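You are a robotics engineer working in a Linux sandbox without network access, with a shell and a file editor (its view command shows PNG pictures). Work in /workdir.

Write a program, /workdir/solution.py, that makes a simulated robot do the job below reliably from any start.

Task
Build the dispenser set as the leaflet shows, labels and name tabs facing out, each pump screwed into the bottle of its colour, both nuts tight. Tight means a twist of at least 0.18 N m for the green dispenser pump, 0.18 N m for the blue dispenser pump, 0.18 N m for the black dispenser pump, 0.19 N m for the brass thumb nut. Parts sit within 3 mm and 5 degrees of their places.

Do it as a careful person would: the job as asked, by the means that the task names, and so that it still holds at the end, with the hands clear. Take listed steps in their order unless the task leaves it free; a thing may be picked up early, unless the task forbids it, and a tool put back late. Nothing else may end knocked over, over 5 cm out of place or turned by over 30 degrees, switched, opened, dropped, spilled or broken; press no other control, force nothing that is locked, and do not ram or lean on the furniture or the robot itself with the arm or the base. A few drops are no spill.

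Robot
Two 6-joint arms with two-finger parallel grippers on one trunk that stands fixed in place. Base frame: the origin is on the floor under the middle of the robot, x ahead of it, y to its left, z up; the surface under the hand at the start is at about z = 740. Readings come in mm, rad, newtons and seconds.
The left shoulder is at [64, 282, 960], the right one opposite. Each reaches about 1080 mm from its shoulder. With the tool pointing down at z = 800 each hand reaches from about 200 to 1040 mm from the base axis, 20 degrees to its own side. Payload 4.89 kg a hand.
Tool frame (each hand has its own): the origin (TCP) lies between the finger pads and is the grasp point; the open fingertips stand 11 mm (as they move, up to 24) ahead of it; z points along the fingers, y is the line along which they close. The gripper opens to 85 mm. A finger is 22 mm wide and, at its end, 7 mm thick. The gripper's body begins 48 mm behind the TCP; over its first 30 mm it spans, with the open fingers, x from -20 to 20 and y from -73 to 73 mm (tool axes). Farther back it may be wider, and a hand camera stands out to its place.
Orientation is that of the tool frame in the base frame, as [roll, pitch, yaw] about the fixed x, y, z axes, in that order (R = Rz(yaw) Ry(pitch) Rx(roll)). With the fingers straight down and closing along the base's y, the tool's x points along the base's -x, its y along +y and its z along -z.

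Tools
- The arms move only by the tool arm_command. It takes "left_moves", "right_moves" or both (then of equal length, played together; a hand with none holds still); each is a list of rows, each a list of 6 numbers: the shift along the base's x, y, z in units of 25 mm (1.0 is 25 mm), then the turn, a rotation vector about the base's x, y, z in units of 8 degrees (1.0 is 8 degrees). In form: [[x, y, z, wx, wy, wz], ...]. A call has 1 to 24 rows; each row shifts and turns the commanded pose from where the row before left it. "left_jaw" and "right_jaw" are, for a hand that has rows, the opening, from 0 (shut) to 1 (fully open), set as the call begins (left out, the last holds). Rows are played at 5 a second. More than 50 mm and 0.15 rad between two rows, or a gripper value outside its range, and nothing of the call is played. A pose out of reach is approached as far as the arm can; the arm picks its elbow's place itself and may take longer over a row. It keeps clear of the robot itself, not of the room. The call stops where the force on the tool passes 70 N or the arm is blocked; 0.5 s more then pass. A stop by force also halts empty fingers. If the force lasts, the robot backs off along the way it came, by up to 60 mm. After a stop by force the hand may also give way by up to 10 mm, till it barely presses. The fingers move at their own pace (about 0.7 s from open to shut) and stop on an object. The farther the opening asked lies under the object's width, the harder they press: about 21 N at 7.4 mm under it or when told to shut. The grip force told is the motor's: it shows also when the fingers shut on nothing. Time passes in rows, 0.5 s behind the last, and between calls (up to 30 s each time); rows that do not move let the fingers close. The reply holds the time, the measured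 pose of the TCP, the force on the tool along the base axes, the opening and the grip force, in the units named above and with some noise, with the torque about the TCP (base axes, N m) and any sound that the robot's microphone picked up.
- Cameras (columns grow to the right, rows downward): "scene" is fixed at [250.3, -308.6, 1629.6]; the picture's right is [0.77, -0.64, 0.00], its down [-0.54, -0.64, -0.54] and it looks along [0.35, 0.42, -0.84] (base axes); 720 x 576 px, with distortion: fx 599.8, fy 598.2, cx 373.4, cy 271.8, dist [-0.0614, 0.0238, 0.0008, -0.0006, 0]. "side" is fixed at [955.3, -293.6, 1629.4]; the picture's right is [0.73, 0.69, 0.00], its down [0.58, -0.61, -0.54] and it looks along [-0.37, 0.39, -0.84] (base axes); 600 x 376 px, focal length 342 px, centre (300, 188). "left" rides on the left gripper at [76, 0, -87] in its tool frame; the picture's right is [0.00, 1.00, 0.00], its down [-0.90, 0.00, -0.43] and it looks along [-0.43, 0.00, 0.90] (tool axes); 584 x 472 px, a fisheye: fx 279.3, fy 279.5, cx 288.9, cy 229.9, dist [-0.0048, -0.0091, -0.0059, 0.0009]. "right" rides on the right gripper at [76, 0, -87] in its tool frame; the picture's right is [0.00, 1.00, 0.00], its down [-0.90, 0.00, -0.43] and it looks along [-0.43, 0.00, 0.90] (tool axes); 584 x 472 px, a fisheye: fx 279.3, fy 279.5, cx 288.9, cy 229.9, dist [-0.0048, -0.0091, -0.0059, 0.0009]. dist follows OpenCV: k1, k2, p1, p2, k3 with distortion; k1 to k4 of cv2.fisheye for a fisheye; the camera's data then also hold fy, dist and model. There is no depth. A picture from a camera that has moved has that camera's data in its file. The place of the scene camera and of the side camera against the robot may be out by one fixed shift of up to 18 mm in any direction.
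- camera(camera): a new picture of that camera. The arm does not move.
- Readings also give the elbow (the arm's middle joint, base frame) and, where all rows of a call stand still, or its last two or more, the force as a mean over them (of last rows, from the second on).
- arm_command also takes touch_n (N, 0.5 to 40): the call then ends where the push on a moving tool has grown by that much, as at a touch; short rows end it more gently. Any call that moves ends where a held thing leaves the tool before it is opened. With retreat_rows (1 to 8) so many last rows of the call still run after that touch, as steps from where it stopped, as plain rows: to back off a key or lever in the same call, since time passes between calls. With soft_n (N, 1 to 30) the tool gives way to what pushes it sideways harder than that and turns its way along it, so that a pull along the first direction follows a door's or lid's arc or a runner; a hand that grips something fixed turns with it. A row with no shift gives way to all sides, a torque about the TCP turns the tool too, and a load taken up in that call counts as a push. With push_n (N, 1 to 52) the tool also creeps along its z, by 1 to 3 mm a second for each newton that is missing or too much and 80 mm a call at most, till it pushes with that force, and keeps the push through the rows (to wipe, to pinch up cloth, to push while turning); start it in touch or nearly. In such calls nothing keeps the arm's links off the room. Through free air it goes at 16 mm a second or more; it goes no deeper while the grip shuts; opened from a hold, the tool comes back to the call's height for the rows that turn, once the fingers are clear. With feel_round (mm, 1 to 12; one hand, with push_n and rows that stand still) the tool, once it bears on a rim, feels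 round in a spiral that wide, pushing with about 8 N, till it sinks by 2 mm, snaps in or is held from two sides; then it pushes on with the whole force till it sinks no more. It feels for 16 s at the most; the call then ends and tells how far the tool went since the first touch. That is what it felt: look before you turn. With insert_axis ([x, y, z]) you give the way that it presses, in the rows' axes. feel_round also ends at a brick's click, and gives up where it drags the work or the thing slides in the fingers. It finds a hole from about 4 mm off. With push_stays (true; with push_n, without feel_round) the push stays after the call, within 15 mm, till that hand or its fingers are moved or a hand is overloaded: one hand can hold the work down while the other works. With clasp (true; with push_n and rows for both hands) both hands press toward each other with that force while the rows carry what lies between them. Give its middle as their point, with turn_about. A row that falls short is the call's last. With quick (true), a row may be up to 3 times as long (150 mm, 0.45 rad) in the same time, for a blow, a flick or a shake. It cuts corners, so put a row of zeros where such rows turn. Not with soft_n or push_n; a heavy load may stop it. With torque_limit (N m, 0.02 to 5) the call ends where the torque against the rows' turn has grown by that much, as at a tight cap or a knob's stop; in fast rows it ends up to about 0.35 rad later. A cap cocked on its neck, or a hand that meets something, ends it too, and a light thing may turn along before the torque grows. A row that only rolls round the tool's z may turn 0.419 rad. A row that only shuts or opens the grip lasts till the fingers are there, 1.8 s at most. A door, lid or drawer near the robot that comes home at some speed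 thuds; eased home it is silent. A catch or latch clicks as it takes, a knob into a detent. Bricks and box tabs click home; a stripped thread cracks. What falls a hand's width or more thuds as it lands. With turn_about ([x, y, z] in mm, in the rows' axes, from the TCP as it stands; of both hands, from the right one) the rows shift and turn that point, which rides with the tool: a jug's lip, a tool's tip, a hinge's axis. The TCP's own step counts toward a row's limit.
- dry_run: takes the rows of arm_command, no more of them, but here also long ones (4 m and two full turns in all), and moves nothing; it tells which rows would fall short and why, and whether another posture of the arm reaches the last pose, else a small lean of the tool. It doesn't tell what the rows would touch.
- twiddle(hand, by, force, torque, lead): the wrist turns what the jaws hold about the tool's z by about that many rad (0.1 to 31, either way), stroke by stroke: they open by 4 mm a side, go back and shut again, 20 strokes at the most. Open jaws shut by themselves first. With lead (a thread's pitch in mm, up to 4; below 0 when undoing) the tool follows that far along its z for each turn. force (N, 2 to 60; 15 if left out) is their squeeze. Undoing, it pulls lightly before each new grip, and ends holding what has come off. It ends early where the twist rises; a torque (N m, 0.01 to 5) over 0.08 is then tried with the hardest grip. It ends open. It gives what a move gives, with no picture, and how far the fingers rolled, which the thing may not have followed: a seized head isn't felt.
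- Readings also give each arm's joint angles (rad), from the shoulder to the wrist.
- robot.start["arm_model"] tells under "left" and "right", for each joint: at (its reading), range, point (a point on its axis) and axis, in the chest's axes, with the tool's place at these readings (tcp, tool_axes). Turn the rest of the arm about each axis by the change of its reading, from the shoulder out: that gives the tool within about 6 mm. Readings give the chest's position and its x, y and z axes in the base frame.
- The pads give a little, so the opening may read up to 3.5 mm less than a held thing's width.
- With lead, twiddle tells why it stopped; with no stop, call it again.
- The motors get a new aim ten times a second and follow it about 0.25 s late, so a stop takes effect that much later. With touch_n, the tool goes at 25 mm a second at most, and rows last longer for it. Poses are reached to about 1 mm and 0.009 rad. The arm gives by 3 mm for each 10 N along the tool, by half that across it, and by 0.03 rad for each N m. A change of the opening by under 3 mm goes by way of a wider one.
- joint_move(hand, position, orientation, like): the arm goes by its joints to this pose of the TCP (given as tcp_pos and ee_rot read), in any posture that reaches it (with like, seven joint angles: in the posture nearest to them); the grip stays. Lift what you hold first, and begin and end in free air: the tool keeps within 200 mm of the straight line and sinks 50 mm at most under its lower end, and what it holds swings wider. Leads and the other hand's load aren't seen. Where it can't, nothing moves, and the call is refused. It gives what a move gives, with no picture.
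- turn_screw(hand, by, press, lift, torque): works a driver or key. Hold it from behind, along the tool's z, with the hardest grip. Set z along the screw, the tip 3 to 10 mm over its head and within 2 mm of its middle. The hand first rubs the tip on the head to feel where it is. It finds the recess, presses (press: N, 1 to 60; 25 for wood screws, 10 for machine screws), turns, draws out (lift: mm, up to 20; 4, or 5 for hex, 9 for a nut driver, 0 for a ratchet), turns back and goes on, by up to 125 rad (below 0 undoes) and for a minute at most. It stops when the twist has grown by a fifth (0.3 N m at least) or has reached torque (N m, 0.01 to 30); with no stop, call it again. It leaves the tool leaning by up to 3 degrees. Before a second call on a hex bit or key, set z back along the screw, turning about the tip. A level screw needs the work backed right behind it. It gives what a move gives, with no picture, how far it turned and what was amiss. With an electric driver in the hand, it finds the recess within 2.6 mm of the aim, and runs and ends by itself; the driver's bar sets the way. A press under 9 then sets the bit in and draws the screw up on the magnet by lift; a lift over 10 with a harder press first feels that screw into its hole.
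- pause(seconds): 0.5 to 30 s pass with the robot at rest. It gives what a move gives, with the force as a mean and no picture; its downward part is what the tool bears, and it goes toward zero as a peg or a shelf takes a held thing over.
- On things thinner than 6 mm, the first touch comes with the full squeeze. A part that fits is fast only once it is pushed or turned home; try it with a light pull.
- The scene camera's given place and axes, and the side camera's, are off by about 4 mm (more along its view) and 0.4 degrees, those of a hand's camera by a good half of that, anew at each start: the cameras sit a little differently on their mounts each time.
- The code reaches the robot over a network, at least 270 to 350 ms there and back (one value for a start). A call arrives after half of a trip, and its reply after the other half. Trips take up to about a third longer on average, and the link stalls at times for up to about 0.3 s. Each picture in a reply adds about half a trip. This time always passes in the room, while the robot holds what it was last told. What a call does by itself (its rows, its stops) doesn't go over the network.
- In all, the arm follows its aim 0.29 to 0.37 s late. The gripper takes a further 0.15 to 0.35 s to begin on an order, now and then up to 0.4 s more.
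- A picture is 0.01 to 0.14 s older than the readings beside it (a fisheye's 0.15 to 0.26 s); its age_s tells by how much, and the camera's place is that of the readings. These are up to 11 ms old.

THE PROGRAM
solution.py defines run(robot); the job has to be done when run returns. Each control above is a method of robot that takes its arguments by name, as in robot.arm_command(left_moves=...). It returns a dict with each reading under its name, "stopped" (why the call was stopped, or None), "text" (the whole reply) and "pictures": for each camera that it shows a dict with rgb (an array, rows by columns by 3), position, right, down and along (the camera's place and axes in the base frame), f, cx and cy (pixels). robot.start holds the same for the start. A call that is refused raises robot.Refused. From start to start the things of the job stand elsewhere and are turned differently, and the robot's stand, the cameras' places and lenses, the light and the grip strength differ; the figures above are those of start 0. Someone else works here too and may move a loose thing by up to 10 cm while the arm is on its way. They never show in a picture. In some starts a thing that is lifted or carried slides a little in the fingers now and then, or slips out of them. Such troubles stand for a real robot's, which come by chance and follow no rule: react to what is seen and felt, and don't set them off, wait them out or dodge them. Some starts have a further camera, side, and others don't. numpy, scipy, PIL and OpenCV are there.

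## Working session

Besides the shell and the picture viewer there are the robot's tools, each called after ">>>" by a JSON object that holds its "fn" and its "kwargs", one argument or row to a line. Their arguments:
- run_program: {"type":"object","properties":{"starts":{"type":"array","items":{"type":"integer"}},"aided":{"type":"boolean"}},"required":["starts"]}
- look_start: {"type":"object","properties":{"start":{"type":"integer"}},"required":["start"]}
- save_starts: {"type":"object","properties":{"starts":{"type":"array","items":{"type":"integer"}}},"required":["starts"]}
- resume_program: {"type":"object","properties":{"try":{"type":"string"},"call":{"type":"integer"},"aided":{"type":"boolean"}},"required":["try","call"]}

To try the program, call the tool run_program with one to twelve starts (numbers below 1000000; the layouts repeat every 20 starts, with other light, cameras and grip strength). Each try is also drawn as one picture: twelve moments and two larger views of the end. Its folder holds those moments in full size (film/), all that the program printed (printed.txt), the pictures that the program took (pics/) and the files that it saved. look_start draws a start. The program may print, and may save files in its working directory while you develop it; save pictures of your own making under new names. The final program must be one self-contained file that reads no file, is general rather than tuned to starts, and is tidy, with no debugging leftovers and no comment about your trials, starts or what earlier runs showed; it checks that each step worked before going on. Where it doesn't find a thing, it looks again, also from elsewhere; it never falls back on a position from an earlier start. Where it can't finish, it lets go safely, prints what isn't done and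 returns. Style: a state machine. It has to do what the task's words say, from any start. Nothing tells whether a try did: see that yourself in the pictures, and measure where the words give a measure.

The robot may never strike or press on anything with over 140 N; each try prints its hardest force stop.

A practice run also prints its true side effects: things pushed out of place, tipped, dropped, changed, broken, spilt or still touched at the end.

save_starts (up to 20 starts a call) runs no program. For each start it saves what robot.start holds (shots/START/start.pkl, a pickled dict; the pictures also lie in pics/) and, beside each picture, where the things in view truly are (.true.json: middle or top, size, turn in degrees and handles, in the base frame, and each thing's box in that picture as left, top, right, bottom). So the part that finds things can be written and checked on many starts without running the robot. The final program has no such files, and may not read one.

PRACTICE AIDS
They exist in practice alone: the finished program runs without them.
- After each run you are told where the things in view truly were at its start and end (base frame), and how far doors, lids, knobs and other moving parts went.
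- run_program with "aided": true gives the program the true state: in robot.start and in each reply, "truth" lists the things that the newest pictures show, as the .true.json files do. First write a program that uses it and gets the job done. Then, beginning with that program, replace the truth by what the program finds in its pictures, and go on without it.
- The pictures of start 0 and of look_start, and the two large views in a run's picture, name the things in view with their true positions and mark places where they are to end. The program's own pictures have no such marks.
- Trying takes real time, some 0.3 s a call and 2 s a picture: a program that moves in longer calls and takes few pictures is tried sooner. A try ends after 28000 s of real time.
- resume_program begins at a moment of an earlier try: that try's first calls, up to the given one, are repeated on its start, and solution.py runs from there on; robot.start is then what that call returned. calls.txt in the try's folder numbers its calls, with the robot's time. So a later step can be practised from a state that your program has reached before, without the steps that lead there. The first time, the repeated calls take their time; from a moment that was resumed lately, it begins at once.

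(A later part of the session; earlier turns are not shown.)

>>> {"fn": "run_program", "kwargs": {
  "starts": [830,831,832,833,834,835,836,837,838,839,840,841]
}}

```text
start 830: the program ran to its end; ended at 1638 s after 732 calls; force stops 0; side effects: none; picture: runs/030_start830/film.png
truly, at the start (base frame, mm): body wash bottle middle [733.0, 432.0, 804.0], turned -29.0 degrees; green name tab middle [523.0, 296.0, 759.0], turned -88.0 degrees; conditioner bottle middle [834.0, 372.0, 804.0], turned 115.0 degrees; blue name tab middle [563.0, 298.0, 759.0], turned -88.0 degrees; lotion bottle middle [718.0, 244.0, 804.0], turned 75.0 degrees; black name tab middle [483.0, 295.0, 759.0], turned -88.0 degrees; locking bar middle [581.0, -54.0, 756.0], turned -90.0 degrees; drip trough middle [470.0, -3.0, 748.0], turned 87.0 degrees; green dispenser pump middle [813.0, -236.0, 811.0], turned -91.0 degrees; blue dispenser pump middle [673.0, -233.0, 811.0], turned -91.0 degrees; black dispenser pump middle [743.0, -235.0, 811.0], turned -91.0 degrees; brass thumb nut middle [500.0, -277.0, 747.0], turned -11.0 degrees; brass thumb nut middle [449.0, -233.0, 747.0], turned -159.0 degrees; blue dispenser pump head middle [673.0, -238.0, 896.0], slid to -0.0 (shut 0.0, open 11.0); black dispenser pump head middle [743.0, -240.0, 896.0], slid to -0.0 (shut 0.0, open 11.0); green dispenser pump head middle [813.0, -241.0, 896.0], slid to -0.0 (shut 0.0, open 11.0)
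truly, at the end (base frame, mm): body wash bottle middle [734.0, 123.0, 810.0], turned -91.0 degrees; green name tab middle [657.0, 122.0, 776.0], turned -90.0 degrees; conditioner bottle middle [735.0, 50.0, 810.0], turned -91.0 degrees; blue name tab middle [657.0, 50.0, 776.0], turned -90.0 degrees; lotion bottle middle [735.0, -20.0, 810.0], turned -90.0 degrees; black name tab middle [657.0, -20.0, 776.0], turned -90.0 degrees; locking bar middle [735.0, 52.0, 856.0], turned -90.0 degrees; drip trough middle [688.0, 52.0, 774.0], turned 90.0 degrees; green dispenser pump middle [734.0, 123.0, 817.0], turned -91.0 degrees; blue dispenser pump middle [735.0, 50.0, 817.0], turned -91.0 degrees; black dispenser pump middle [735.0, -20.0, 817.0], turned -92.0 degrees; brass thumb nut middle [735.0, -77.0, 865.0], turned -19.0 degrees; brass thumb nut middle [735.0, 179.0, 865.0], turned -149.0 degrees; grid frame middle [515.0, -605.0, 754.0], turned -90.0 degrees; card reader middle [495.0, 560.0, 747.0], turned -94.0 degrees; frame rest middle [515.0, -605.0, 746.0], turned -90.0 degrees
truly, parts that move: blue dispenser pump head slides from 0 (shut) to 11 (open) mm: -0 at the start, -0 to -0 on the way, -0 at the end; black dispenser pump head slides from 0 (shut) to 11 (open) mm: -0 at the start, -0 to -0 on the way, -0 at the end; green dispenser pump head slides from 0 (shut) to 11 (open) mm: -0 at the start, -0 to -0 on the way, -0 at the end
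The dispenser set is built.

start 831: the program ran to its end; ended at 2128 s after 805 calls; force stops 0; side effects: none; picture: runs/030_start831/film.png
truly, at the start (base frame, mm): body wash bottle middle [537.0, 282.0, 804.0], turned -114.0 degrees; green name tab middle [393.0, 186.0, 759.0], turned -81.0 degrees; conditioner bottle middle [740.0, 316.0, 804.0], turned -67.0 degrees; blue name tab middle [432.0, 192.0, 759.0], turned -81.0 degrees; lotion bottle middle [572.0, 201.0, 804.0], turned 176.0 degrees; black name tab middle [353.0, 180.0, 759.0], turned -81.0 degrees; locking bar middle [485.0, -42.0, 756.0], turned -90.0 degrees; drip trough middle [409.0, -9.0, 748.0], turned -94.0 degrees; green dispenser pump middle [661.0, -296.0, 811.0], turned -93.0 degrees; blue dispenser pump middle [521.0, -290.0, 811.0], turned -93.0 degrees; black dispenser pump middle [591.0, -293.0, 811.0], turned -93.0 degrees; brass thumb nut middle [423.0, -218.0, 747.0], turned 37.0 degrees; brass thumb nut middle [366.0, -186.0, 747.0], turned -159.0 degrees; black dispenser pump head middle [591.0, -298.0, 896.0], slid to -0.0 (shut 0.0, open 11.0); blue dispenser pump head middle [521.0, -295.0, 896.0], slid to -0.0 (shut 0.0, open 11.0); green dispenser pump head middle [661.0, -301.0, 896.0], slid to -0.0 (shut 0.0, open 11.0)
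truly, at the end (base frame, mm): body wash bottle middle [635.0, 73.0, 810.0], turned -91.0 degrees; green name tab middle [393.0, 186.0, 759.0], turned -81.0 degrees; conditioner bottle middle [636.0, 1.0, 810.0], turned -90.0 degrees; blue name tab middle [432.0, 192.0, 759.0], turned -81.0 degrees; lotion bottle middle [636.0, -72.0, 810.0], turned -92.0 degrees; black name tab middle [353.0, 180.0, 759.0], turned -81.0 degrees; locking bar middle [636.0, 1.0, 856.0], turned -90.0 degrees; drip trough middle [409.0, -9.0, 748.0], turned -94.0 degrees; green dispenser pump middle [551.0, -280.0, 811.0], turned -104.0 degrees; blue dispenser pump middle [418.0, -248.0, 811.0], turned -100.0 degrees; black dispenser pump middle [673.0, -299.0, 754.0], turned 104.0 degrees; brass thumb nut middle [635.0, 128.0, 865.0], turned 27.0 degrees; brass thumb nut middle [635.0, -128.0, 865.0], turned -169.0 degrees; grid frame middle [415.0, -655.0, 754.0], turned -90.0 degrees; frame rest middle [415.0, -655.0, 746.0], turned -90.0 degrees; clutch motor middle [460.0, 585.0, 750.0], turned -84.0 degrees
truly, parts that move: black dispenser pump head slides from 0 (shut) to 11 (open) mm: -0 at the start, -0 to -0 on the way, -0 at the end; blue dispenser pump head slides from 0 (shut) to 11 (open) mm: -0 at the start, -0 to -0 on the way, -0 at the end; green dispenser pump head slides from 0 (shut) to 11 (open) mm: -0 at the start, -0 to -0 on the way, -0 at the end
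PLACE: the right arm was stopped in row 13 (right hand): the held thing left the tool
SET_DOWN: the black pump can't be set down here
FIND: the black pump is nowhere to be seen
FIND: the black pump is nowhere to be seen
FIND: the black pump is nowhere to be seen
Not done: black pump, blue pump, green pump, drip trough, black name tab, blue name tab, green name tab.

start 832: the program ran to its end; ended at 1907 s after 860 calls; force stops 0; side effects: none; picture: runs/030_start832/film.png
truly, at the start (base frame, mm): body wash bottle middle [812.0, 179.0, 804.0], turned 113.0 degrees; green name tab middle [656.0, 162.0, 759.0], turned -97.0 degrees; conditioner bottle middle [828.0, 265.0, 804.0], turned -172.0 degrees; blue name tab middle [696.0, 157.0, 759.0], turned -97.0 degrees; lotion bottle middle [600.0, 290.0, 804.0], turned -99.0 degrees; black name tab middle [616.0, 166.0, 759.0], turned -97.0 degrees; locking bar middle [659.0, -116.0, 756.0], turned -88.0 degrees; drip trough middle [566.0, -35.0, 748.0], turned -95.0 degrees; green dispenser pump middle [842.0, -328.0, 811.0], turned -91.0 degrees; blue dispenser pump middle [702.0, -326.0, 811.0], turned -91.0 degrees; black dispenser pump middle [772.0, -327.0, 811.0], turned -91.0 degrees; brass thumb nut middle [569.0, -193.0, 747.0], turned 52.0 degrees; brass thumb nut middle [755.0, -242.0, 747.0], turned -161.0 degrees; blue dispenser pump head middle [702.0, -331.0, 896.0], slid to -0.0 (shut 0.0, open 11.0); black dispenser pump head middle [772.0, -333.0, 896.0], slid to -0.0 (shut 0.0, open 11.0); green dispenser pump head middle [842.0, -334.0, 896.0], slid to -0.0 (shut 0.0, open 11.0)
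truly, at the end (base frame, mm): body wash bottle middle [835.0, 23.0, 810.0], turned -91.0 degrees; green name tab middle [758.0, 22.0, 776.0], turned -90.0 degrees; conditioner bottle middle [836.0, -49.0, 810.0], turned -90.0 degrees; blue name tab middle [758.0, -50.0, 776.0], turned -90.0 degrees; lotion bottle middle [834.0, -121.0, 810.0], turned -91.0 degrees; black name tab middle [758.0, -121.0, 776.0], turned -90.0 degrees; locking bar middle [836.0, -49.0, 856.0], turned -90.0 degrees; drip trough middle [788.0, -50.0, 774.0], turned -90.0 degrees; green dispenser pump middle [835.0, 23.0, 817.0], turned -92.0 degrees; blue dispenser pump middle [836.0, -49.0, 817.0], turned -88.0 degrees; black dispenser pump middle [834.0, -121.0, 817.0], turned -86.0 degrees; brass thumb nut middle [835.0, -178.0, 865.0], turned 25.0 degrees; brass thumb nut middle [835.0, 78.0, 865.0], turned -104.0 degrees; grid frame middle [615.0, -705.0, 754.0], turned -90.0 degrees; card reader middle [595.0, 460.0, 747.0], turned -94.0 degrees; switch module middle [640.0, -530.0, 757.0], turned -87.0 degrees
truly, parts that move: blue dispenser pump head slides from 0 (shut) to 11 (open) mm: -0 at the start, -0 to -0 on the way, -0 at the end; black dispenser pump head slides from 0 (shut) to 11 (open) mm: -0 at the start, -0 to -0 on the way, -0 at the end; green dispenser pump head slides from 0 (shut) to 11 (open) mm: -0 at the start, -0 to -0 on the way, -0 at the end
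PLACE: the left arm was stopped in row 11 (left hand): the held thing left the tool
The dispenser set is built.

start 833: the program ran to its end; ended at 1756 s after 789 calls; force stops 0; side effects: none; picture: runs/030_start833/film.png
truly, at the start (base frame, mm): body wash bottle middle [546.0, 411.0, 804.0], turned 17.0 degrees; green name tab middle [527.0, 273.0, 759.0], turned -82.0 degrees; conditioner bottle middle [692.0, 385.0, 804.0], turned 71.0 degrees; blue name tab middle [566.0, 279.0, 759.0], turned -82.0 degrees; lotion bottle middle [645.0, 261.0, 804.0], turned -133.0 degrees; black name tab middle [487.0, 267.0, 759.0], turned -82.0 degrees; locking bar middle [525.0, 49.0, 756.0], turned -97.0 degrees; drip trough middle [425.0, 61.0, 748.0], turned -100.0 degrees; green dispenser pump middle [684.0, -249.0, 811.0], turned -95.0 degrees; blue dispenser pump middle [545.0, -237.0, 811.0], turned -95.0 degrees; black dispenser pump middle [615.0, -243.0, 811.0], turned -95.0 degrees; brass thumb nut middle [439.0, -197.0, 747.0], turned -126.0 degrees; brass thumb nut middle [638.0, -153.0, 747.0], turned -113.0 degrees; black dispenser pump head middle [614.0, -248.0, 896.0], slid to -0.0 (shut 0.0, open 11.0); blue dispenser pump head middle [545.0, -242.0, 896.0], slid to -0.0 (shut 0.0, open 11.0); green dispenser pump head middle [684.0, -255.0, 896.0], slid to -0.0 (shut 0.0, open 11.0)
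truly, at the end (base frame, mm): body wash bottle middle [685.0, 121.0, 810.0], turned -91.0 degrees; green name tab middle [606.0, 121.0, 776.0], turned -90.0 degrees; conditioner bottle middle [685.0, 49.0, 810.0], turned -90.0 degrees; blue name tab middle [607.0, 50.0, 776.0], turned -90.0 degrees; lotion bottle middle [684.0, -21.0, 810.0], turned -91.0 degrees; black name tab middle [606.0, -21.0, 776.0], turned -90.0 degrees; locking bar middle [685.0, 51.0, 856.0], turned -90.0 degrees; drip trough middle [638.0, 51.0, 774.0], turned -90.0 degrees; green dispenser pump middle [685.0, 121.0, 817.0], turned -91.0 degrees; blue dispenser pump middle [685.0, 49.0, 817.0], turned -85.0 degrees; black dispenser pump middle [684.0, -21.0, 817.0], turned -89.0 degrees; brass thumb nut middle [685.0, -78.0, 865.0], turned -137.0 degrees; brass thumb nut middle [685.0, 178.0, 865.0], turned -104.0 degrees; grid frame middle [465.0, -605.0, 754.0], turned -90.0 degrees; card reader middle [445.0, 560.0, 747.0], turned -94.0 degrees; frame rest middle [465.0, -605.0, 746.0], turned -90.0 degrees
truly, parts that move: black dispenser pump head slides from 0 (shut) to 11 (open) mm: -0 at the start, -0 to -0 on the way, -0 at the end; blue dispenser pump head slides from 0 (shut) to 11 (open) mm: -0 at the start, -0 to -0 on the way, -0 at the end; green dispenser pump head slides from 0 (shut) to 11 (open) mm: -0 at the start, -0 to -0 on the way, -0 at the end
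The dispenser set is built.

start 834: the program ran to its end; ended at 1907 s after 895 calls; force stops 0; side effects: none; picture: runs/030_start834/film.png
truly, at the start (base frame, mm): body wash bottle middle [723.0, 188.0, 804.0], turned -1.0 degrees; green name tab middle [464.0, 79.0, 759.0], turned -94.0 degrees; conditioner bottle middle [606.0, 221.0, 804.0], turned 111.0 degrees; blue name tab middle [504.0, 77.0, 759.0], turned -94.0 degrees; lotion bottle middle [681.0, 96.0, 804.0], turned -2.0 degrees; black name tab middle [424.0, 82.0, 759.0], turned -94.0 degrees; locking bar middle [473.0, -151.0, 756.0], turned -91.0 degrees; drip trough middle [371.0, -102.0, 748.0], turned -99.0 degrees; green dispenser pump middle [661.0, -380.0, 811.0], turned -90.0 degrees; blue dispenser pump middle [521.0, -379.0, 811.0], turned -90.0 degrees; black dispenser pump middle [591.0, -379.0, 811.0], turned -90.0 degrees; brass thumb nut middle [348.0, -433.0, 747.0], turned 93.0 degrees; brass thumb nut middle [526.0, -507.0, 747.0], turned -162.0 degrees; blue dispenser pump head middle [521.0, -384.0, 896.0], slid to -0.0 (shut 0.0, open 11.0); black dispenser pump head middle [591.0, -385.0, 896.0], slid to -0.0 (shut 0.0, open 11.0); green dispenser pump head middle [661.0, -385.0, 896.0], slid to -0.0 (shut 0.0, open 11.0)
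truly, at the end (base frame, mm): body wash bottle middle [635.0, -29.0, 810.0], turned -91.0 degrees; green name tab middle [557.0, -29.0, 776.0], turned -90.0 degrees; conditioner bottle middle [635.0, -101.0, 810.0], turned -91.0 degrees; blue name tab middle [557.0, -101.0, 776.0], turned -90.0 degrees; lotion bottle middle [635.0, -172.0, 810.0], turned -91.0 degrees; black name tab middle [557.0, -173.0, 776.0], turned -90.0 degrees; locking bar middle [635.0, -101.0, 856.0], turned -90.0 degrees; drip trough middle [588.0, -100.0, 774.0], turned -90.0 degrees; green dispenser pump middle [635.0, -29.0, 817.0], turned -88.0 degrees; blue dispenser pump middle [635.0, -101.0, 817.0], turned -92.0 degrees; black dispenser pump middle [635.0, -172.0, 817.0], turned -90.0 degrees; brass thumb nut middle [635.0, 28.0, 865.0], turned 104.0 degrees; brass thumb nut middle [634.0, -228.0, 865.0], turned 81.0 degrees; switch module middle [440.0, -580.0, 757.0], turned -87.0 degrees; lock cover middle [410.0, 710.0, 754.0], turned -89.0 degrees; thumb turn middle [505.0, 590.0, 754.0], turned -82.0 degrees
truly, parts that move: blue dispenser pump head slides from 0 (shut) to 11 (open) mm: -0 at the start, -0 to -0 on the way, -0 at the end; black dispenser pump head slides from 0 (shut) to 11 (open) mm: -0 at the start, -0 to -0 on the way, -0 at the end; green dispenser pump head slides from 0 (shut) to 11 (open) mm: -0 at the start, -0 to -0 on the way, -0 at the end
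PICK: the right nut is not where it was
The dispenser set is built.

start 835: the program ran to its end; ended at 1586 s after 743 calls; force stops 0; side effects: none; picture: runs/030_start835/film.png
truly, at the start (base frame, mm): body wash bottle middle [786.0, 234.0, 804.0], turned -30.0 degrees; green name tab middle [556.0, 219.0, 759.0], turned -64.0 degrees; conditioner bottle middle [811.0, 370.0, 804.0], turned -87.0 degrees; blue name tab middle [592.0, 237.0, 759.0], turned -64.0 degrees; lotion bottle middle [668.0, 325.0, 804.0], turned -6.0 degrees; black name tab middle [520.0, 202.0, 759.0], turned -64.0 degrees; locking bar middle [612.0, -15.0, 756.0], turned -93.0 degrees; drip trough middle [520.0, 32.0, 748.0], turned -82.0 degrees; green dispenser pump middle [805.0, -271.0, 811.0], turned -86.0 degrees; blue dispenser pump middle [665.0, -281.0, 811.0], turned -86.0 degrees; black dispenser pump middle [735.0, -276.0, 811.0], turned -86.0 degrees; brass thumb nut middle [532.0, -250.0, 747.0], turned -166.0 degrees; brass thumb nut middle [544.0, -368.0, 747.0], turned -144.0 degrees; blue dispenser pump head middle [666.0, -286.0, 896.0], slid to -0.0 (shut 0.0, open 11.0); black dispenser pump head middle [736.0, -281.0, 896.0], slid to -0.0 (shut 0.0, open 11.0); green dispenser pump head middle [805.0, -276.0, 896.0], slid to -0.0 (shut 0.0, open 11.0)
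truly, at the end (base frame, mm): body wash bottle middle [785.0, 72.0, 810.0], turned -91.0 degrees; green name tab middle [706.0, 73.0, 776.0], turned -90.0 degrees; conditioner bottle middle [784.0, 1.0, 810.0], turned -91.0 degrees; blue name tab middle [706.0, 0.0, 776.0], turned -90.0 degrees; lotion bottle middle [785.0, -72.0, 810.0], turned -91.0 degrees; black name tab middle [707.0, -72.0, 776.0], turned -90.0 degrees; locking bar middle [784.0, 0.0, 856.0], turned -90.0 degrees; drip trough middle [737.0, 0.0, 774.0], turned -90.0 degrees; green dispenser pump middle [785.0, 72.0, 817.0], turned -90.0 degrees; blue dispenser pump middle [784.0, 1.0, 817.0], turned -90.0 degrees; black dispenser pump middle [785.0, -72.0, 817.0], turned -91.0 degrees; brass thumb nut middle [785.0, 128.0, 865.0], turned -147.0 degrees; brass thumb nut middle [785.0, -128.0, 865.0], turned -158.0 degrees; grid frame middle [565.0, -655.0, 754.0], turned -90.0 degrees; card reader middle [545.0, 510.0, 747.0], turned -94.0 degrees; frame rest middle [565.0, -655.0, 746.0], turned -90.0 degrees
truly, parts that move: blue dispenser pump head slides from 0 (shut) to 11 (open) mm: -0 at the start, -0 to -0 on the way, -0 at the end; black dispenser pump head slides from 0 (shut) to 11 (open) mm: -0 at the start, -0 to -0 on the way, -0 at the end; green dispenser pump head slides from 0 (shut) to 11 (open) mm: -0 at the start, -0 to -0 on the way, -0 at the end
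PICK: the blue name tab is not where it was
The dispenser set is built.

start 836: the program ran to its end; ended at 1582 s after 731 calls; force stops 0; side effects: none; picture: runs/030_start836/film.png
truly, at the start (base frame, mm): body wash bottle middle [626.0, 367.0, 804.0], turned -11.0 degrees; green name tab middle [548.0, 240.0, 759.0], turned -96.0 degrees; conditioner bottle middle [738.0, 333.0, 804.0], turned -74.0 degrees; blue name tab middle [587.0, 236.0, 759.0], turned -96.0 degrees; lotion bottle middle [699.0, 204.0, 804.0], turned -99.0 degrees; black name tab middle [508.0, 244.0, 759.0], turned -96.0 degrees; locking bar middle [572.0, 7.0, 756.0], turned -87.0 degrees; drip trough middle [494.0, 26.0, 748.0], turned -88.0 degrees; green dispenser pump middle [750.0, -268.0, 811.0], turned -88.0 degrees; blue dispenser pump middle [610.0, -272.0, 811.0], turned -88.0 degrees; black dispenser pump middle [680.0, -270.0, 811.0], turned -88.0 degrees; brass thumb nut middle [464.0, -152.0, 747.0], turned 74.0 degrees; brass thumb nut middle [565.0, -362.0, 747.0], turned -170.0 degrees; blue dispenser pump head middle [610.0, -278.0, 896.0], slid to -0.0 (shut 0.0, open 11.0); black dispenser pump head middle [680.0, -275.0, 896.0], slid to -0.0 (shut 0.0, open 11.0); tab block middle [548.0, 240.0, 747.0], turned -96.0 degrees
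truly, at the end (base frame, mm): body wash bottle middle [735.0, 72.0, 810.0], turned -91.0 degrees; green name tab middle [657.0, 72.0, 776.0], turned -90.0 degrees; conditioner bottle middle [735.0, 0.0, 810.0], turned -91.0 degrees; blue name tab middle [657.0, -1.0, 776.0], turned -90.0 degrees; lotion bottle middle [735.0, -73.0, 810.0], turned -91.0 degrees; black name tab middle [657.0, -72.0, 776.0], turned -90.0 degrees; locking bar middle [735.0, 1.0, 856.0], turned -90.0 degrees; drip trough middle [688.0, 1.0, 774.0], turned -90.0 degrees; green dispenser pump middle [735.0, 72.0, 817.0], turned -90.0 degrees; blue dispenser pump middle [735.0, 0.0, 817.0], turned -90.0 degrees; black dispenser pump middle [735.0, -73.0, 817.0], turned -90.0 degrees; brass thumb nut middle [735.0, 128.0, 865.0], turned 76.0 degrees; brass thumb nut middle [735.0, -128.0, 865.0], turned 150.0 degrees; grid frame middle [515.0, -655.0, 754.0], turned -90.0 degrees; card reader middle [495.0, 510.0, 747.0], turned -94.0 degrees; frame rest middle [515.0, -655.0, 746.0], turned -90.0 degrees
truly, parts that move: blue dispenser pump head slides from 0 (shut) to 11 (open) mm: -0 at the start, -0 to -0 on the way, -0 at the end; black dispenser pump head slides from 0 (shut) to 11 (open) mm: -0 at the start, -0 to -0 on the way, -0 at the end; green dispenser pump head slides from 0 (shut) to 11 (open) mm: -0 at the start, -0 to -0 on the way, -0 at the end
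The dispenser set is built.

start 837: the program ran to its end; ended at 1762 s after 767 calls; force stops 0; side effects: none; picture: runs/030_start837/film.png
truly, at the start (base frame, mm): body wash bottle middle [551.0, 364.0, 804.0], turned 71.0 degrees; green name tab middle [675.0, 305.0, 759.0], turned -103.0 degrees; conditioner bottle middle [833.0, 333.0, 804.0], turned 49.0 degrees; blue name tab middle [714.0, 296.0, 759.0], turned -103.0 degrees; lotion bottle middle [733.0, 437.0, 804.0], turned 160.0 degrees; black name tab middle [636.0, 314.0, 759.0], turned -103.0 degrees; locking bar middle [627.0, 66.0, 756.0], turned -85.0 degrees; drip trough middle [531.0, 61.0, 748.0], turned -80.0 degrees; green dispenser pump middle [772.0, -231.0, 811.0], turned -89.0 degrees; blue dispenser pump middle [633.0, -233.0, 811.0], turned -89.0 degrees; black dispenser pump middle [702.0, -232.0, 811.0], turned -89.0 degrees; brass thumb nut middle [633.0, -330.0, 747.0], turned 33.0 degrees; brass thumb nut middle [627.0, -141.0, 747.0], turned -63.0 degrees; blue dispenser pump head middle [633.0, -239.0, 896.0], slid to -0.0 (shut 0.0, open 11.0); black dispenser pump head middle [703.0, -238.0, 896.0], slid to -0.0 (shut 0.0, open 11.0); green dispenser pump head middle [773.0, -236.0, 896.0], slid to -0.0 (shut 0.0, open 11.0)
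truly, at the end (base frame, mm): body wash bottle middle [784.0, 122.0, 810.0], turned -91.0 degrees; green name tab middle [706.0, 122.0, 776.0], turned -90.0 degrees; conditioner bottle middle [785.0, 50.0, 810.0], turned -91.0 degrees; blue name tab middle [706.0, 49.0, 776.0], turned -90.0 degrees; lotion bottle middle [785.0, -22.0, 810.0], turned -91.0 degrees; black name tab middle [707.0, -22.0, 776.0], turned -90.0 degrees; locking bar middle [785.0, 50.0, 856.0], turned -90.0 degrees; drip trough middle [737.0, 49.0, 774.0], turned -90.0 degrees; green dispenser pump middle [784.0, 122.0, 817.0], turned -90.0 degrees; blue dispenser pump middle [785.0, 50.0, 817.0], turned -90.0 degrees; black dispenser pump middle [785.0, -22.0, 817.0], turned -91.0 degrees; brass thumb nut middle [785.0, -78.0, 865.0], turned 60.0 degrees; brass thumb nut middle [785.0, 178.0, 865.0], turned -57.0 degrees; card reader middle [545.0, 560.0, 747.0], turned -94.0 degrees; grid frame middle [565.0, -605.0, 754.0], turned -90.0 degrees; frame rest middle [565.0, -605.0, 746.0], turned -90.0 degrees
truly, parts that move: blue dispenser pump head slides from 0 (shut) to 11 (open) mm: -0 at the start, -0 to -0 on the way, -0 at the end; black dispenser pump head slides from 0 (shut) to 11 (open) mm: -0 at the start, -0 to -0 on the way, -0 at the end; green dispenser pump head slides from 0 (shut) to 11 (open) mm: -0 at the start, -0 to -0 on the way, -0 at the end
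PICK: the black bottle is not where it was
The dispenser set is built.

start 838: the program ran to its end; ended at 1961 s after 869 calls; force stops 0; side effects: none; picture: runs/030_start838/film.png
truly, at the start (base frame, mm): body wash bottle middle [672.0, 297.0, 804.0], turned 98.0 degrees; green name tab middle [548.0, 360.0, 759.0], turned -104.0 degrees; conditioner bottle middle [732.0, 347.0, 804.0], turned -176.0 degrees; blue name tab middle [586.0, 350.0, 759.0], turned -104.0 degrees; lotion bottle middle [738.0, 454.0, 804.0], turned 95.0 degrees; black name tab middle [509.0, 370.0, 759.0], turned -104.0 degrees; locking bar middle [514.0, 95.0, 756.0], turned -99.0 degrees; drip trough middle [410.0, 97.0, 748.0], turned -89.0 degrees; green dispenser pump middle [685.0, -187.0, 811.0], turned -89.0 degrees; blue dispenser pump middle [545.0, -189.0, 811.0], turned -89.0 degrees; black dispenser pump middle [615.0, -188.0, 811.0], turned -89.0 degrees; brass thumb nut middle [443.0, -188.0, 747.0], turned 179.0 degrees; brass thumb nut middle [507.0, -331.0, 747.0], turned 2.0 degrees; blue dispenser pump head middle [545.0, -194.0, 896.0], slid to -0.0 (shut 0.0, open 11.0); black dispenser pump head middle [615.0, -193.0, 896.0], slid to -0.0 (shut 0.0, open 11.0); green dispenser pump head middle [685.0, -192.0, 896.0], slid to -0.0 (shut 0.0, open 11.0)
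truly, at the end (base frame, mm): body wash bottle middle [685.0, 171.0, 810.0], turned -92.0 degrees; green name tab middle [607.0, 172.0, 776.0], turned -91.0 degrees; conditioner bottle middle [685.0, 99.0, 810.0], turned -91.0 degrees; blue name tab middle [607.0, 99.0, 776.0], turned -90.0 degrees; lotion bottle middle [685.0, 28.0, 810.0], turned -92.0 degrees; black name tab middle [607.0, 28.0, 776.0], turned -91.0 degrees; locking bar middle [684.0, 101.0, 856.0], turned -90.0 degrees; drip trough middle [637.0, 100.0, 774.0], turned -90.0 degrees; green dispenser pump middle [685.0, 171.0, 817.0], turned -96.0 degrees; blue dispenser pump middle [685.0, 99.0, 817.0], turned -94.0 degrees; black dispenser pump middle [685.0, 28.0, 817.0], turned -95.0 degrees; brass thumb nut middle [685.0, 228.0, 865.0], turned -168.0 degrees; brass thumb nut middle [684.0, -28.0, 865.0], turned 11.0 degrees; card reader middle [445.0, 610.0, 747.0], turned -94.0 degrees; grid frame middle [465.0, -555.0, 754.0], turned -90.0 degrees; frame rest middle [465.0, -555.0, 746.0], turned -90.0 degrees
truly, parts that move: blue dispenser pump head slides from 0 (shut) to 11 (open) mm: -0 at the start, -0 to -0 on the way, -0 at the end; black dispenser pump head slides from 0 (shut) to 11 (open) mm: -0 at the start, -0 to -0 on the way, -0 at the end; green dispenser pump head slides from 0 (shut) to 11 (open) mm: -0 at the start, -0 to -0 on the way, -0 at the end
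PICK: the left arm was stopped in row 8 (left hand): the held thing left the tool
The dispenser set is built.

start 839: the program ran to its end; ended at 1964 s after 882 calls; force stops 0; side effects: none; picture: runs/030_start839/film.png
truly, at the start (base frame, mm): body wash bottle middle [774.0, 163.0, 804.0], turned 118.0 degrees; green name tab middle [532.0, 173.0, 759.0], turned -80.0 degrees; conditioner bottle middle [674.0, 261.0, 804.0], turned 33.0 degrees; blue name tab middle [571.0, 180.0, 759.0], turned -80.0 degrees; lotion bottle middle [816.0, 235.0, 804.0], turned 96.0 degrees; black name tab middle [492.0, 166.0, 759.0], turned -80.0 degrees; locking bar middle [564.0, -59.0, 756.0], turned -101.0 degrees; drip trough middle [477.0, -46.0, 748.0], turned 89.0 degrees; green dispenser pump middle [779.0, -330.0, 811.0], turned -88.0 degrees; blue dispenser pump middle [639.0, -335.0, 811.0], turned -88.0 degrees; black dispenser pump middle [709.0, -332.0, 811.0], turned -88.0 degrees; brass thumb nut middle [482.0, -330.0, 747.0], turned 48.0 degrees; brass thumb nut middle [518.0, -246.0, 747.0], turned 9.0 degrees; blue dispenser pump head middle [640.0, -340.0, 896.0], slid to -0.0 (shut 0.0, open 11.0); black dispenser pump head middle [710.0, -337.0, 896.0], slid to -0.0 (shut 0.0, open 11.0); green dispenser pump head middle [780.0, -335.0, 896.0], slid to -0.0 (shut 0.0, open 11.0)
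truly, at the end (base frame, mm): body wash bottle middle [735.0, 22.0, 810.0], turned -90.0 degrees; green name tab middle [657.0, 22.0, 776.0], turned -90.0 degrees; conditioner bottle middle [735.0, -50.0, 810.0], turned -91.0 degrees; blue name tab middle [657.0, -51.0, 776.0], turned -90.0 degrees; lotion bottle middle [735.0, -122.0, 810.0], turned -91.0 degrees; black name tab middle [656.0, -123.0, 776.0], turned -90.0 degrees; locking bar middle [735.0, -50.0, 856.0], turned -90.0 degrees; drip trough middle [688.0, -50.0, 774.0], turned 90.0 degrees; green dispenser pump middle [735.0, 22.0, 817.0], turned -87.0 degrees; blue dispenser pump middle [735.0, -50.0, 817.0], turned -90.0 degrees; black dispenser pump middle [735.0, -122.0, 817.0], turned -91.0 degrees; brass thumb nut middle [735.0, -178.0, 865.0], turned 45.0 degrees; brass thumb nut middle [735.0, 78.0, 865.0], turned -15.0 degrees; grid frame middle [515.0, -705.0, 754.0], turned -90.0 degrees; switch module middle [540.0, -530.0, 757.0], turned -87.0 degrees; frame rest middle [515.0, -705.0, 746.0], turned -90.0 degrees
truly, parts that move: blue dispenser pump head slides from 0 (shut) to 11 (open) mm: -0 at the start, -0 to -0 on the way, -0 at the end; black dispenser pump head slides from 0 (shut) to 11 (open) mm: -0 at the start, -0 to -0 on the way, -0 at the end; green dispenser pump head slides from 0 (shut) to 11 (open) mm: -0 at the start, -0 to -0 on the way, -0 at the end
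PLACE: the left arm was stopped in row 7 (left hand): the held thing left the tool
PLACE: the left arm was stopped in row 9 (left hand): the held thing left the tool
PICK: the right nut is not where it was
The dispenser set is built.

start 840: the program ran to its end; ended at 1806 s after 797 calls; force stops 0; side effects: none; picture: runs/030_start840/film.png
truly, at the start (base frame, mm): body wash bottle middle [555.0, 344.0, 804.0], turned 147.0 degrees; green name tab middle [676.0, 257.0, 759.0], turned -114.0 degrees; conditioner bottle middle [835.0, 181.0, 804.0], turned 178.0 degrees; blue name tab middle [713.0, 241.0, 759.0], turned -114.0 degrees; lotion bottle middle [662.0, 379.0, 804.0], turned 29.0 degrees; black name tab middle [639.0, 273.0, 759.0], turned -114.0 degrees; locking bar middle [615.0, -60.0, 756.0], turned -95.0 degrees; drip trough middle [527.0, 10.0, 748.0], turned -88.0 degrees; green dispenser pump middle [794.0, -272.0, 811.0], turned -91.0 degrees; blue dispenser pump middle [654.0, -270.0, 811.0], turned -91.0 degrees; black dispenser pump middle [724.0, -271.0, 811.0], turned -91.0 degrees; brass thumb nut middle [759.0, -187.0, 747.0], turned 107.0 degrees; brass thumb nut middle [522.0, -139.0, 747.0], turned 124.0 degrees; blue dispenser pump head middle [654.0, -275.0, 896.0], slid to -0.0 (shut 0.0, open 11.0); black dispenser pump head middle [724.0, -276.0, 896.0], slid to -0.0 (shut 0.0, open 11.0); green dispenser pump head middle [794.0, -277.0, 896.0], slid to -0.0 (shut 0.0, open 11.0)
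truly, at the end (base frame, mm): body wash bottle middle [786.0, 72.0, 810.0], turned -91.0 degrees; green name tab middle [707.0, 73.0, 776.0], turned -91.0 degrees; conditioner bottle middle [785.0, 0.0, 810.0], turned -91.0 degrees; blue name tab middle [708.0, 0.0, 776.0], turned -90.0 degrees; lotion bottle middle [785.0, -72.0, 810.0], turned -91.0 degrees; black name tab middle [706.0, -72.0, 776.0], turned -90.0 degrees; locking bar middle [785.0, -1.0, 856.0], turned -90.0 degrees; drip trough middle [739.0, 0.0, 774.0], turned -90.0 degrees; green dispenser pump middle [786.0, 72.0, 817.0], turned -94.0 degrees; blue dispenser pump middle [785.0, 0.0, 817.0], turned -90.0 degrees; black dispenser pump middle [785.0, -72.0, 817.0], turned -87.0 degrees; brass thumb nut middle [786.0, 128.0, 865.0], turned -158.0 degrees; brass thumb nut middle [784.0, -128.0, 865.0], turned 96.0 degrees; grid frame middle [565.0, -655.0, 754.0], turned -90.0 degrees; card reader middle [545.0, 510.0, 747.0], turned -94.0 degrees; frame rest middle [565.0, -655.0, 746.0], turned -90.0 degrees
truly, parts that move: blue dispenser pump head slides from 0 (shut) to 11 (open) mm: -0 at the start, -0 to -0 on the way, -0 at the end; black dispenser pump head slides from 0 (shut) to 11 (open) mm: -0 at the start, -0 to -0 on the way, -0 at the end; green dispenser pump head slides from 0 (shut) to 11 (open) mm: -0 at the start, -0 to -0 on the way, -0 at the end
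The dispenser set is built.

start 841: the program ran to its end; ended at 2017 s after 956 calls; force stops 0; side effects: none; picture: runs/030_start841/film.png
truly, at the start (base frame, mm): body wash bottle middle [362.0, 115.0, 804.0], turned -117.0 degrees; green name tab middle [501.0, 218.0, 759.0], turned -104.0 degrees; conditioner bottle middle [691.0, 213.0, 804.0], turned -123.0 degrees; blue name tab middle [539.0, 208.0, 759.0], turned -104.0 degrees; lotion bottle middle [514.0, 315.0, 804.0], turned -3.0 degrees; black name tab middle [462.0, 227.0, 759.0], turned -104.0 degrees; locking bar middle [520.0, -1.0, 756.0], turned -82.0 degrees; drip trough middle [433.0, -3.0, 748.0], turned -91.0 degrees; green dispenser pump middle [680.0, -326.0, 811.0], turned -89.0 degrees; blue dispenser pump middle [540.0, -328.0, 811.0], turned -89.0 degrees; black dispenser pump middle [610.0, -327.0, 811.0], turned -89.0 degrees; brass thumb nut middle [431.0, -328.0, 747.0], turned -21.0 degrees; brass thumb nut middle [512.0, -229.0, 747.0], turned -96.0 degrees; green dispenser pump head middle [680.0, -331.0, 896.0], slid to -0.0 (shut 0.0, open 11.0); black dispenser pump head middle [611.0, -332.0, 896.0], slid to -0.0 (shut 0.0, open 11.0); blue dispenser pump head middle [541.0, -333.0, 896.0], slid to -0.0 (shut 0.0, open 11.0)
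truly, at the end (base frame, mm): body wash bottle middle [685.0, 72.0, 810.0], turned -91.0 degrees; green name tab middle [608.0, 72.0, 776.0], turned -90.0 degrees; conditioner bottle middle [685.0, 1.0, 810.0], turned -91.0 degrees; blue name tab middle [607.0, 0.0, 776.0], turned -90.0 degrees; lotion bottle middle [685.0, -71.0, 810.0], turned -90.0 degrees; black name tab middle [606.0, -72.0, 776.0], turned -90.0 degrees; locking bar middle [686.0, -1.0, 856.0], turned -90.0 degrees; drip trough middle [638.0, 1.0, 774.0], turned -90.0 degrees; green dispenser pump middle [685.0, 72.0, 817.0], turned -92.0 degrees; blue dispenser pump middle [685.0, 1.0, 817.0], turned -88.0 degrees; black dispenser pump middle [685.0, -71.0, 817.0], turned -90.0 degrees; brass thumb nut middle [684.0, -128.0, 865.0], turned -127.0 degrees; brass thumb nut middle [685.0, 128.0, 865.0], turned -124.0 degrees; grid frame middle [465.0, -655.0, 754.0], turned -90.0 degrees; card reader middle [445.0, 510.0, 747.0], turned -94.0 degrees; frame rest middle [465.0, -655.0, 746.0], turned -90.0 degrees
truly, parts that move: green dispenser pump head slides from 0 (shut) to 11 (open) mm: -0 at the start, -0 to -0 on the way, -0 at the end; black dispenser pump head slides from 0 (shut) to 11 (open) mm: -0 at the start, -0 to -0 on the way, -0 at the end; blue dispenser pump head slides from 0 (shut) to 11 (open) mm: -0 at the start, -0 to -0 on the way, -0 at the end
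PLACE: the left arm was stopped in row 12 (left hand): the held thing left the tool
PLACE: the left arm was stopped in row 7 (left hand): the held thing left the tool
The dispenser set is built.
```

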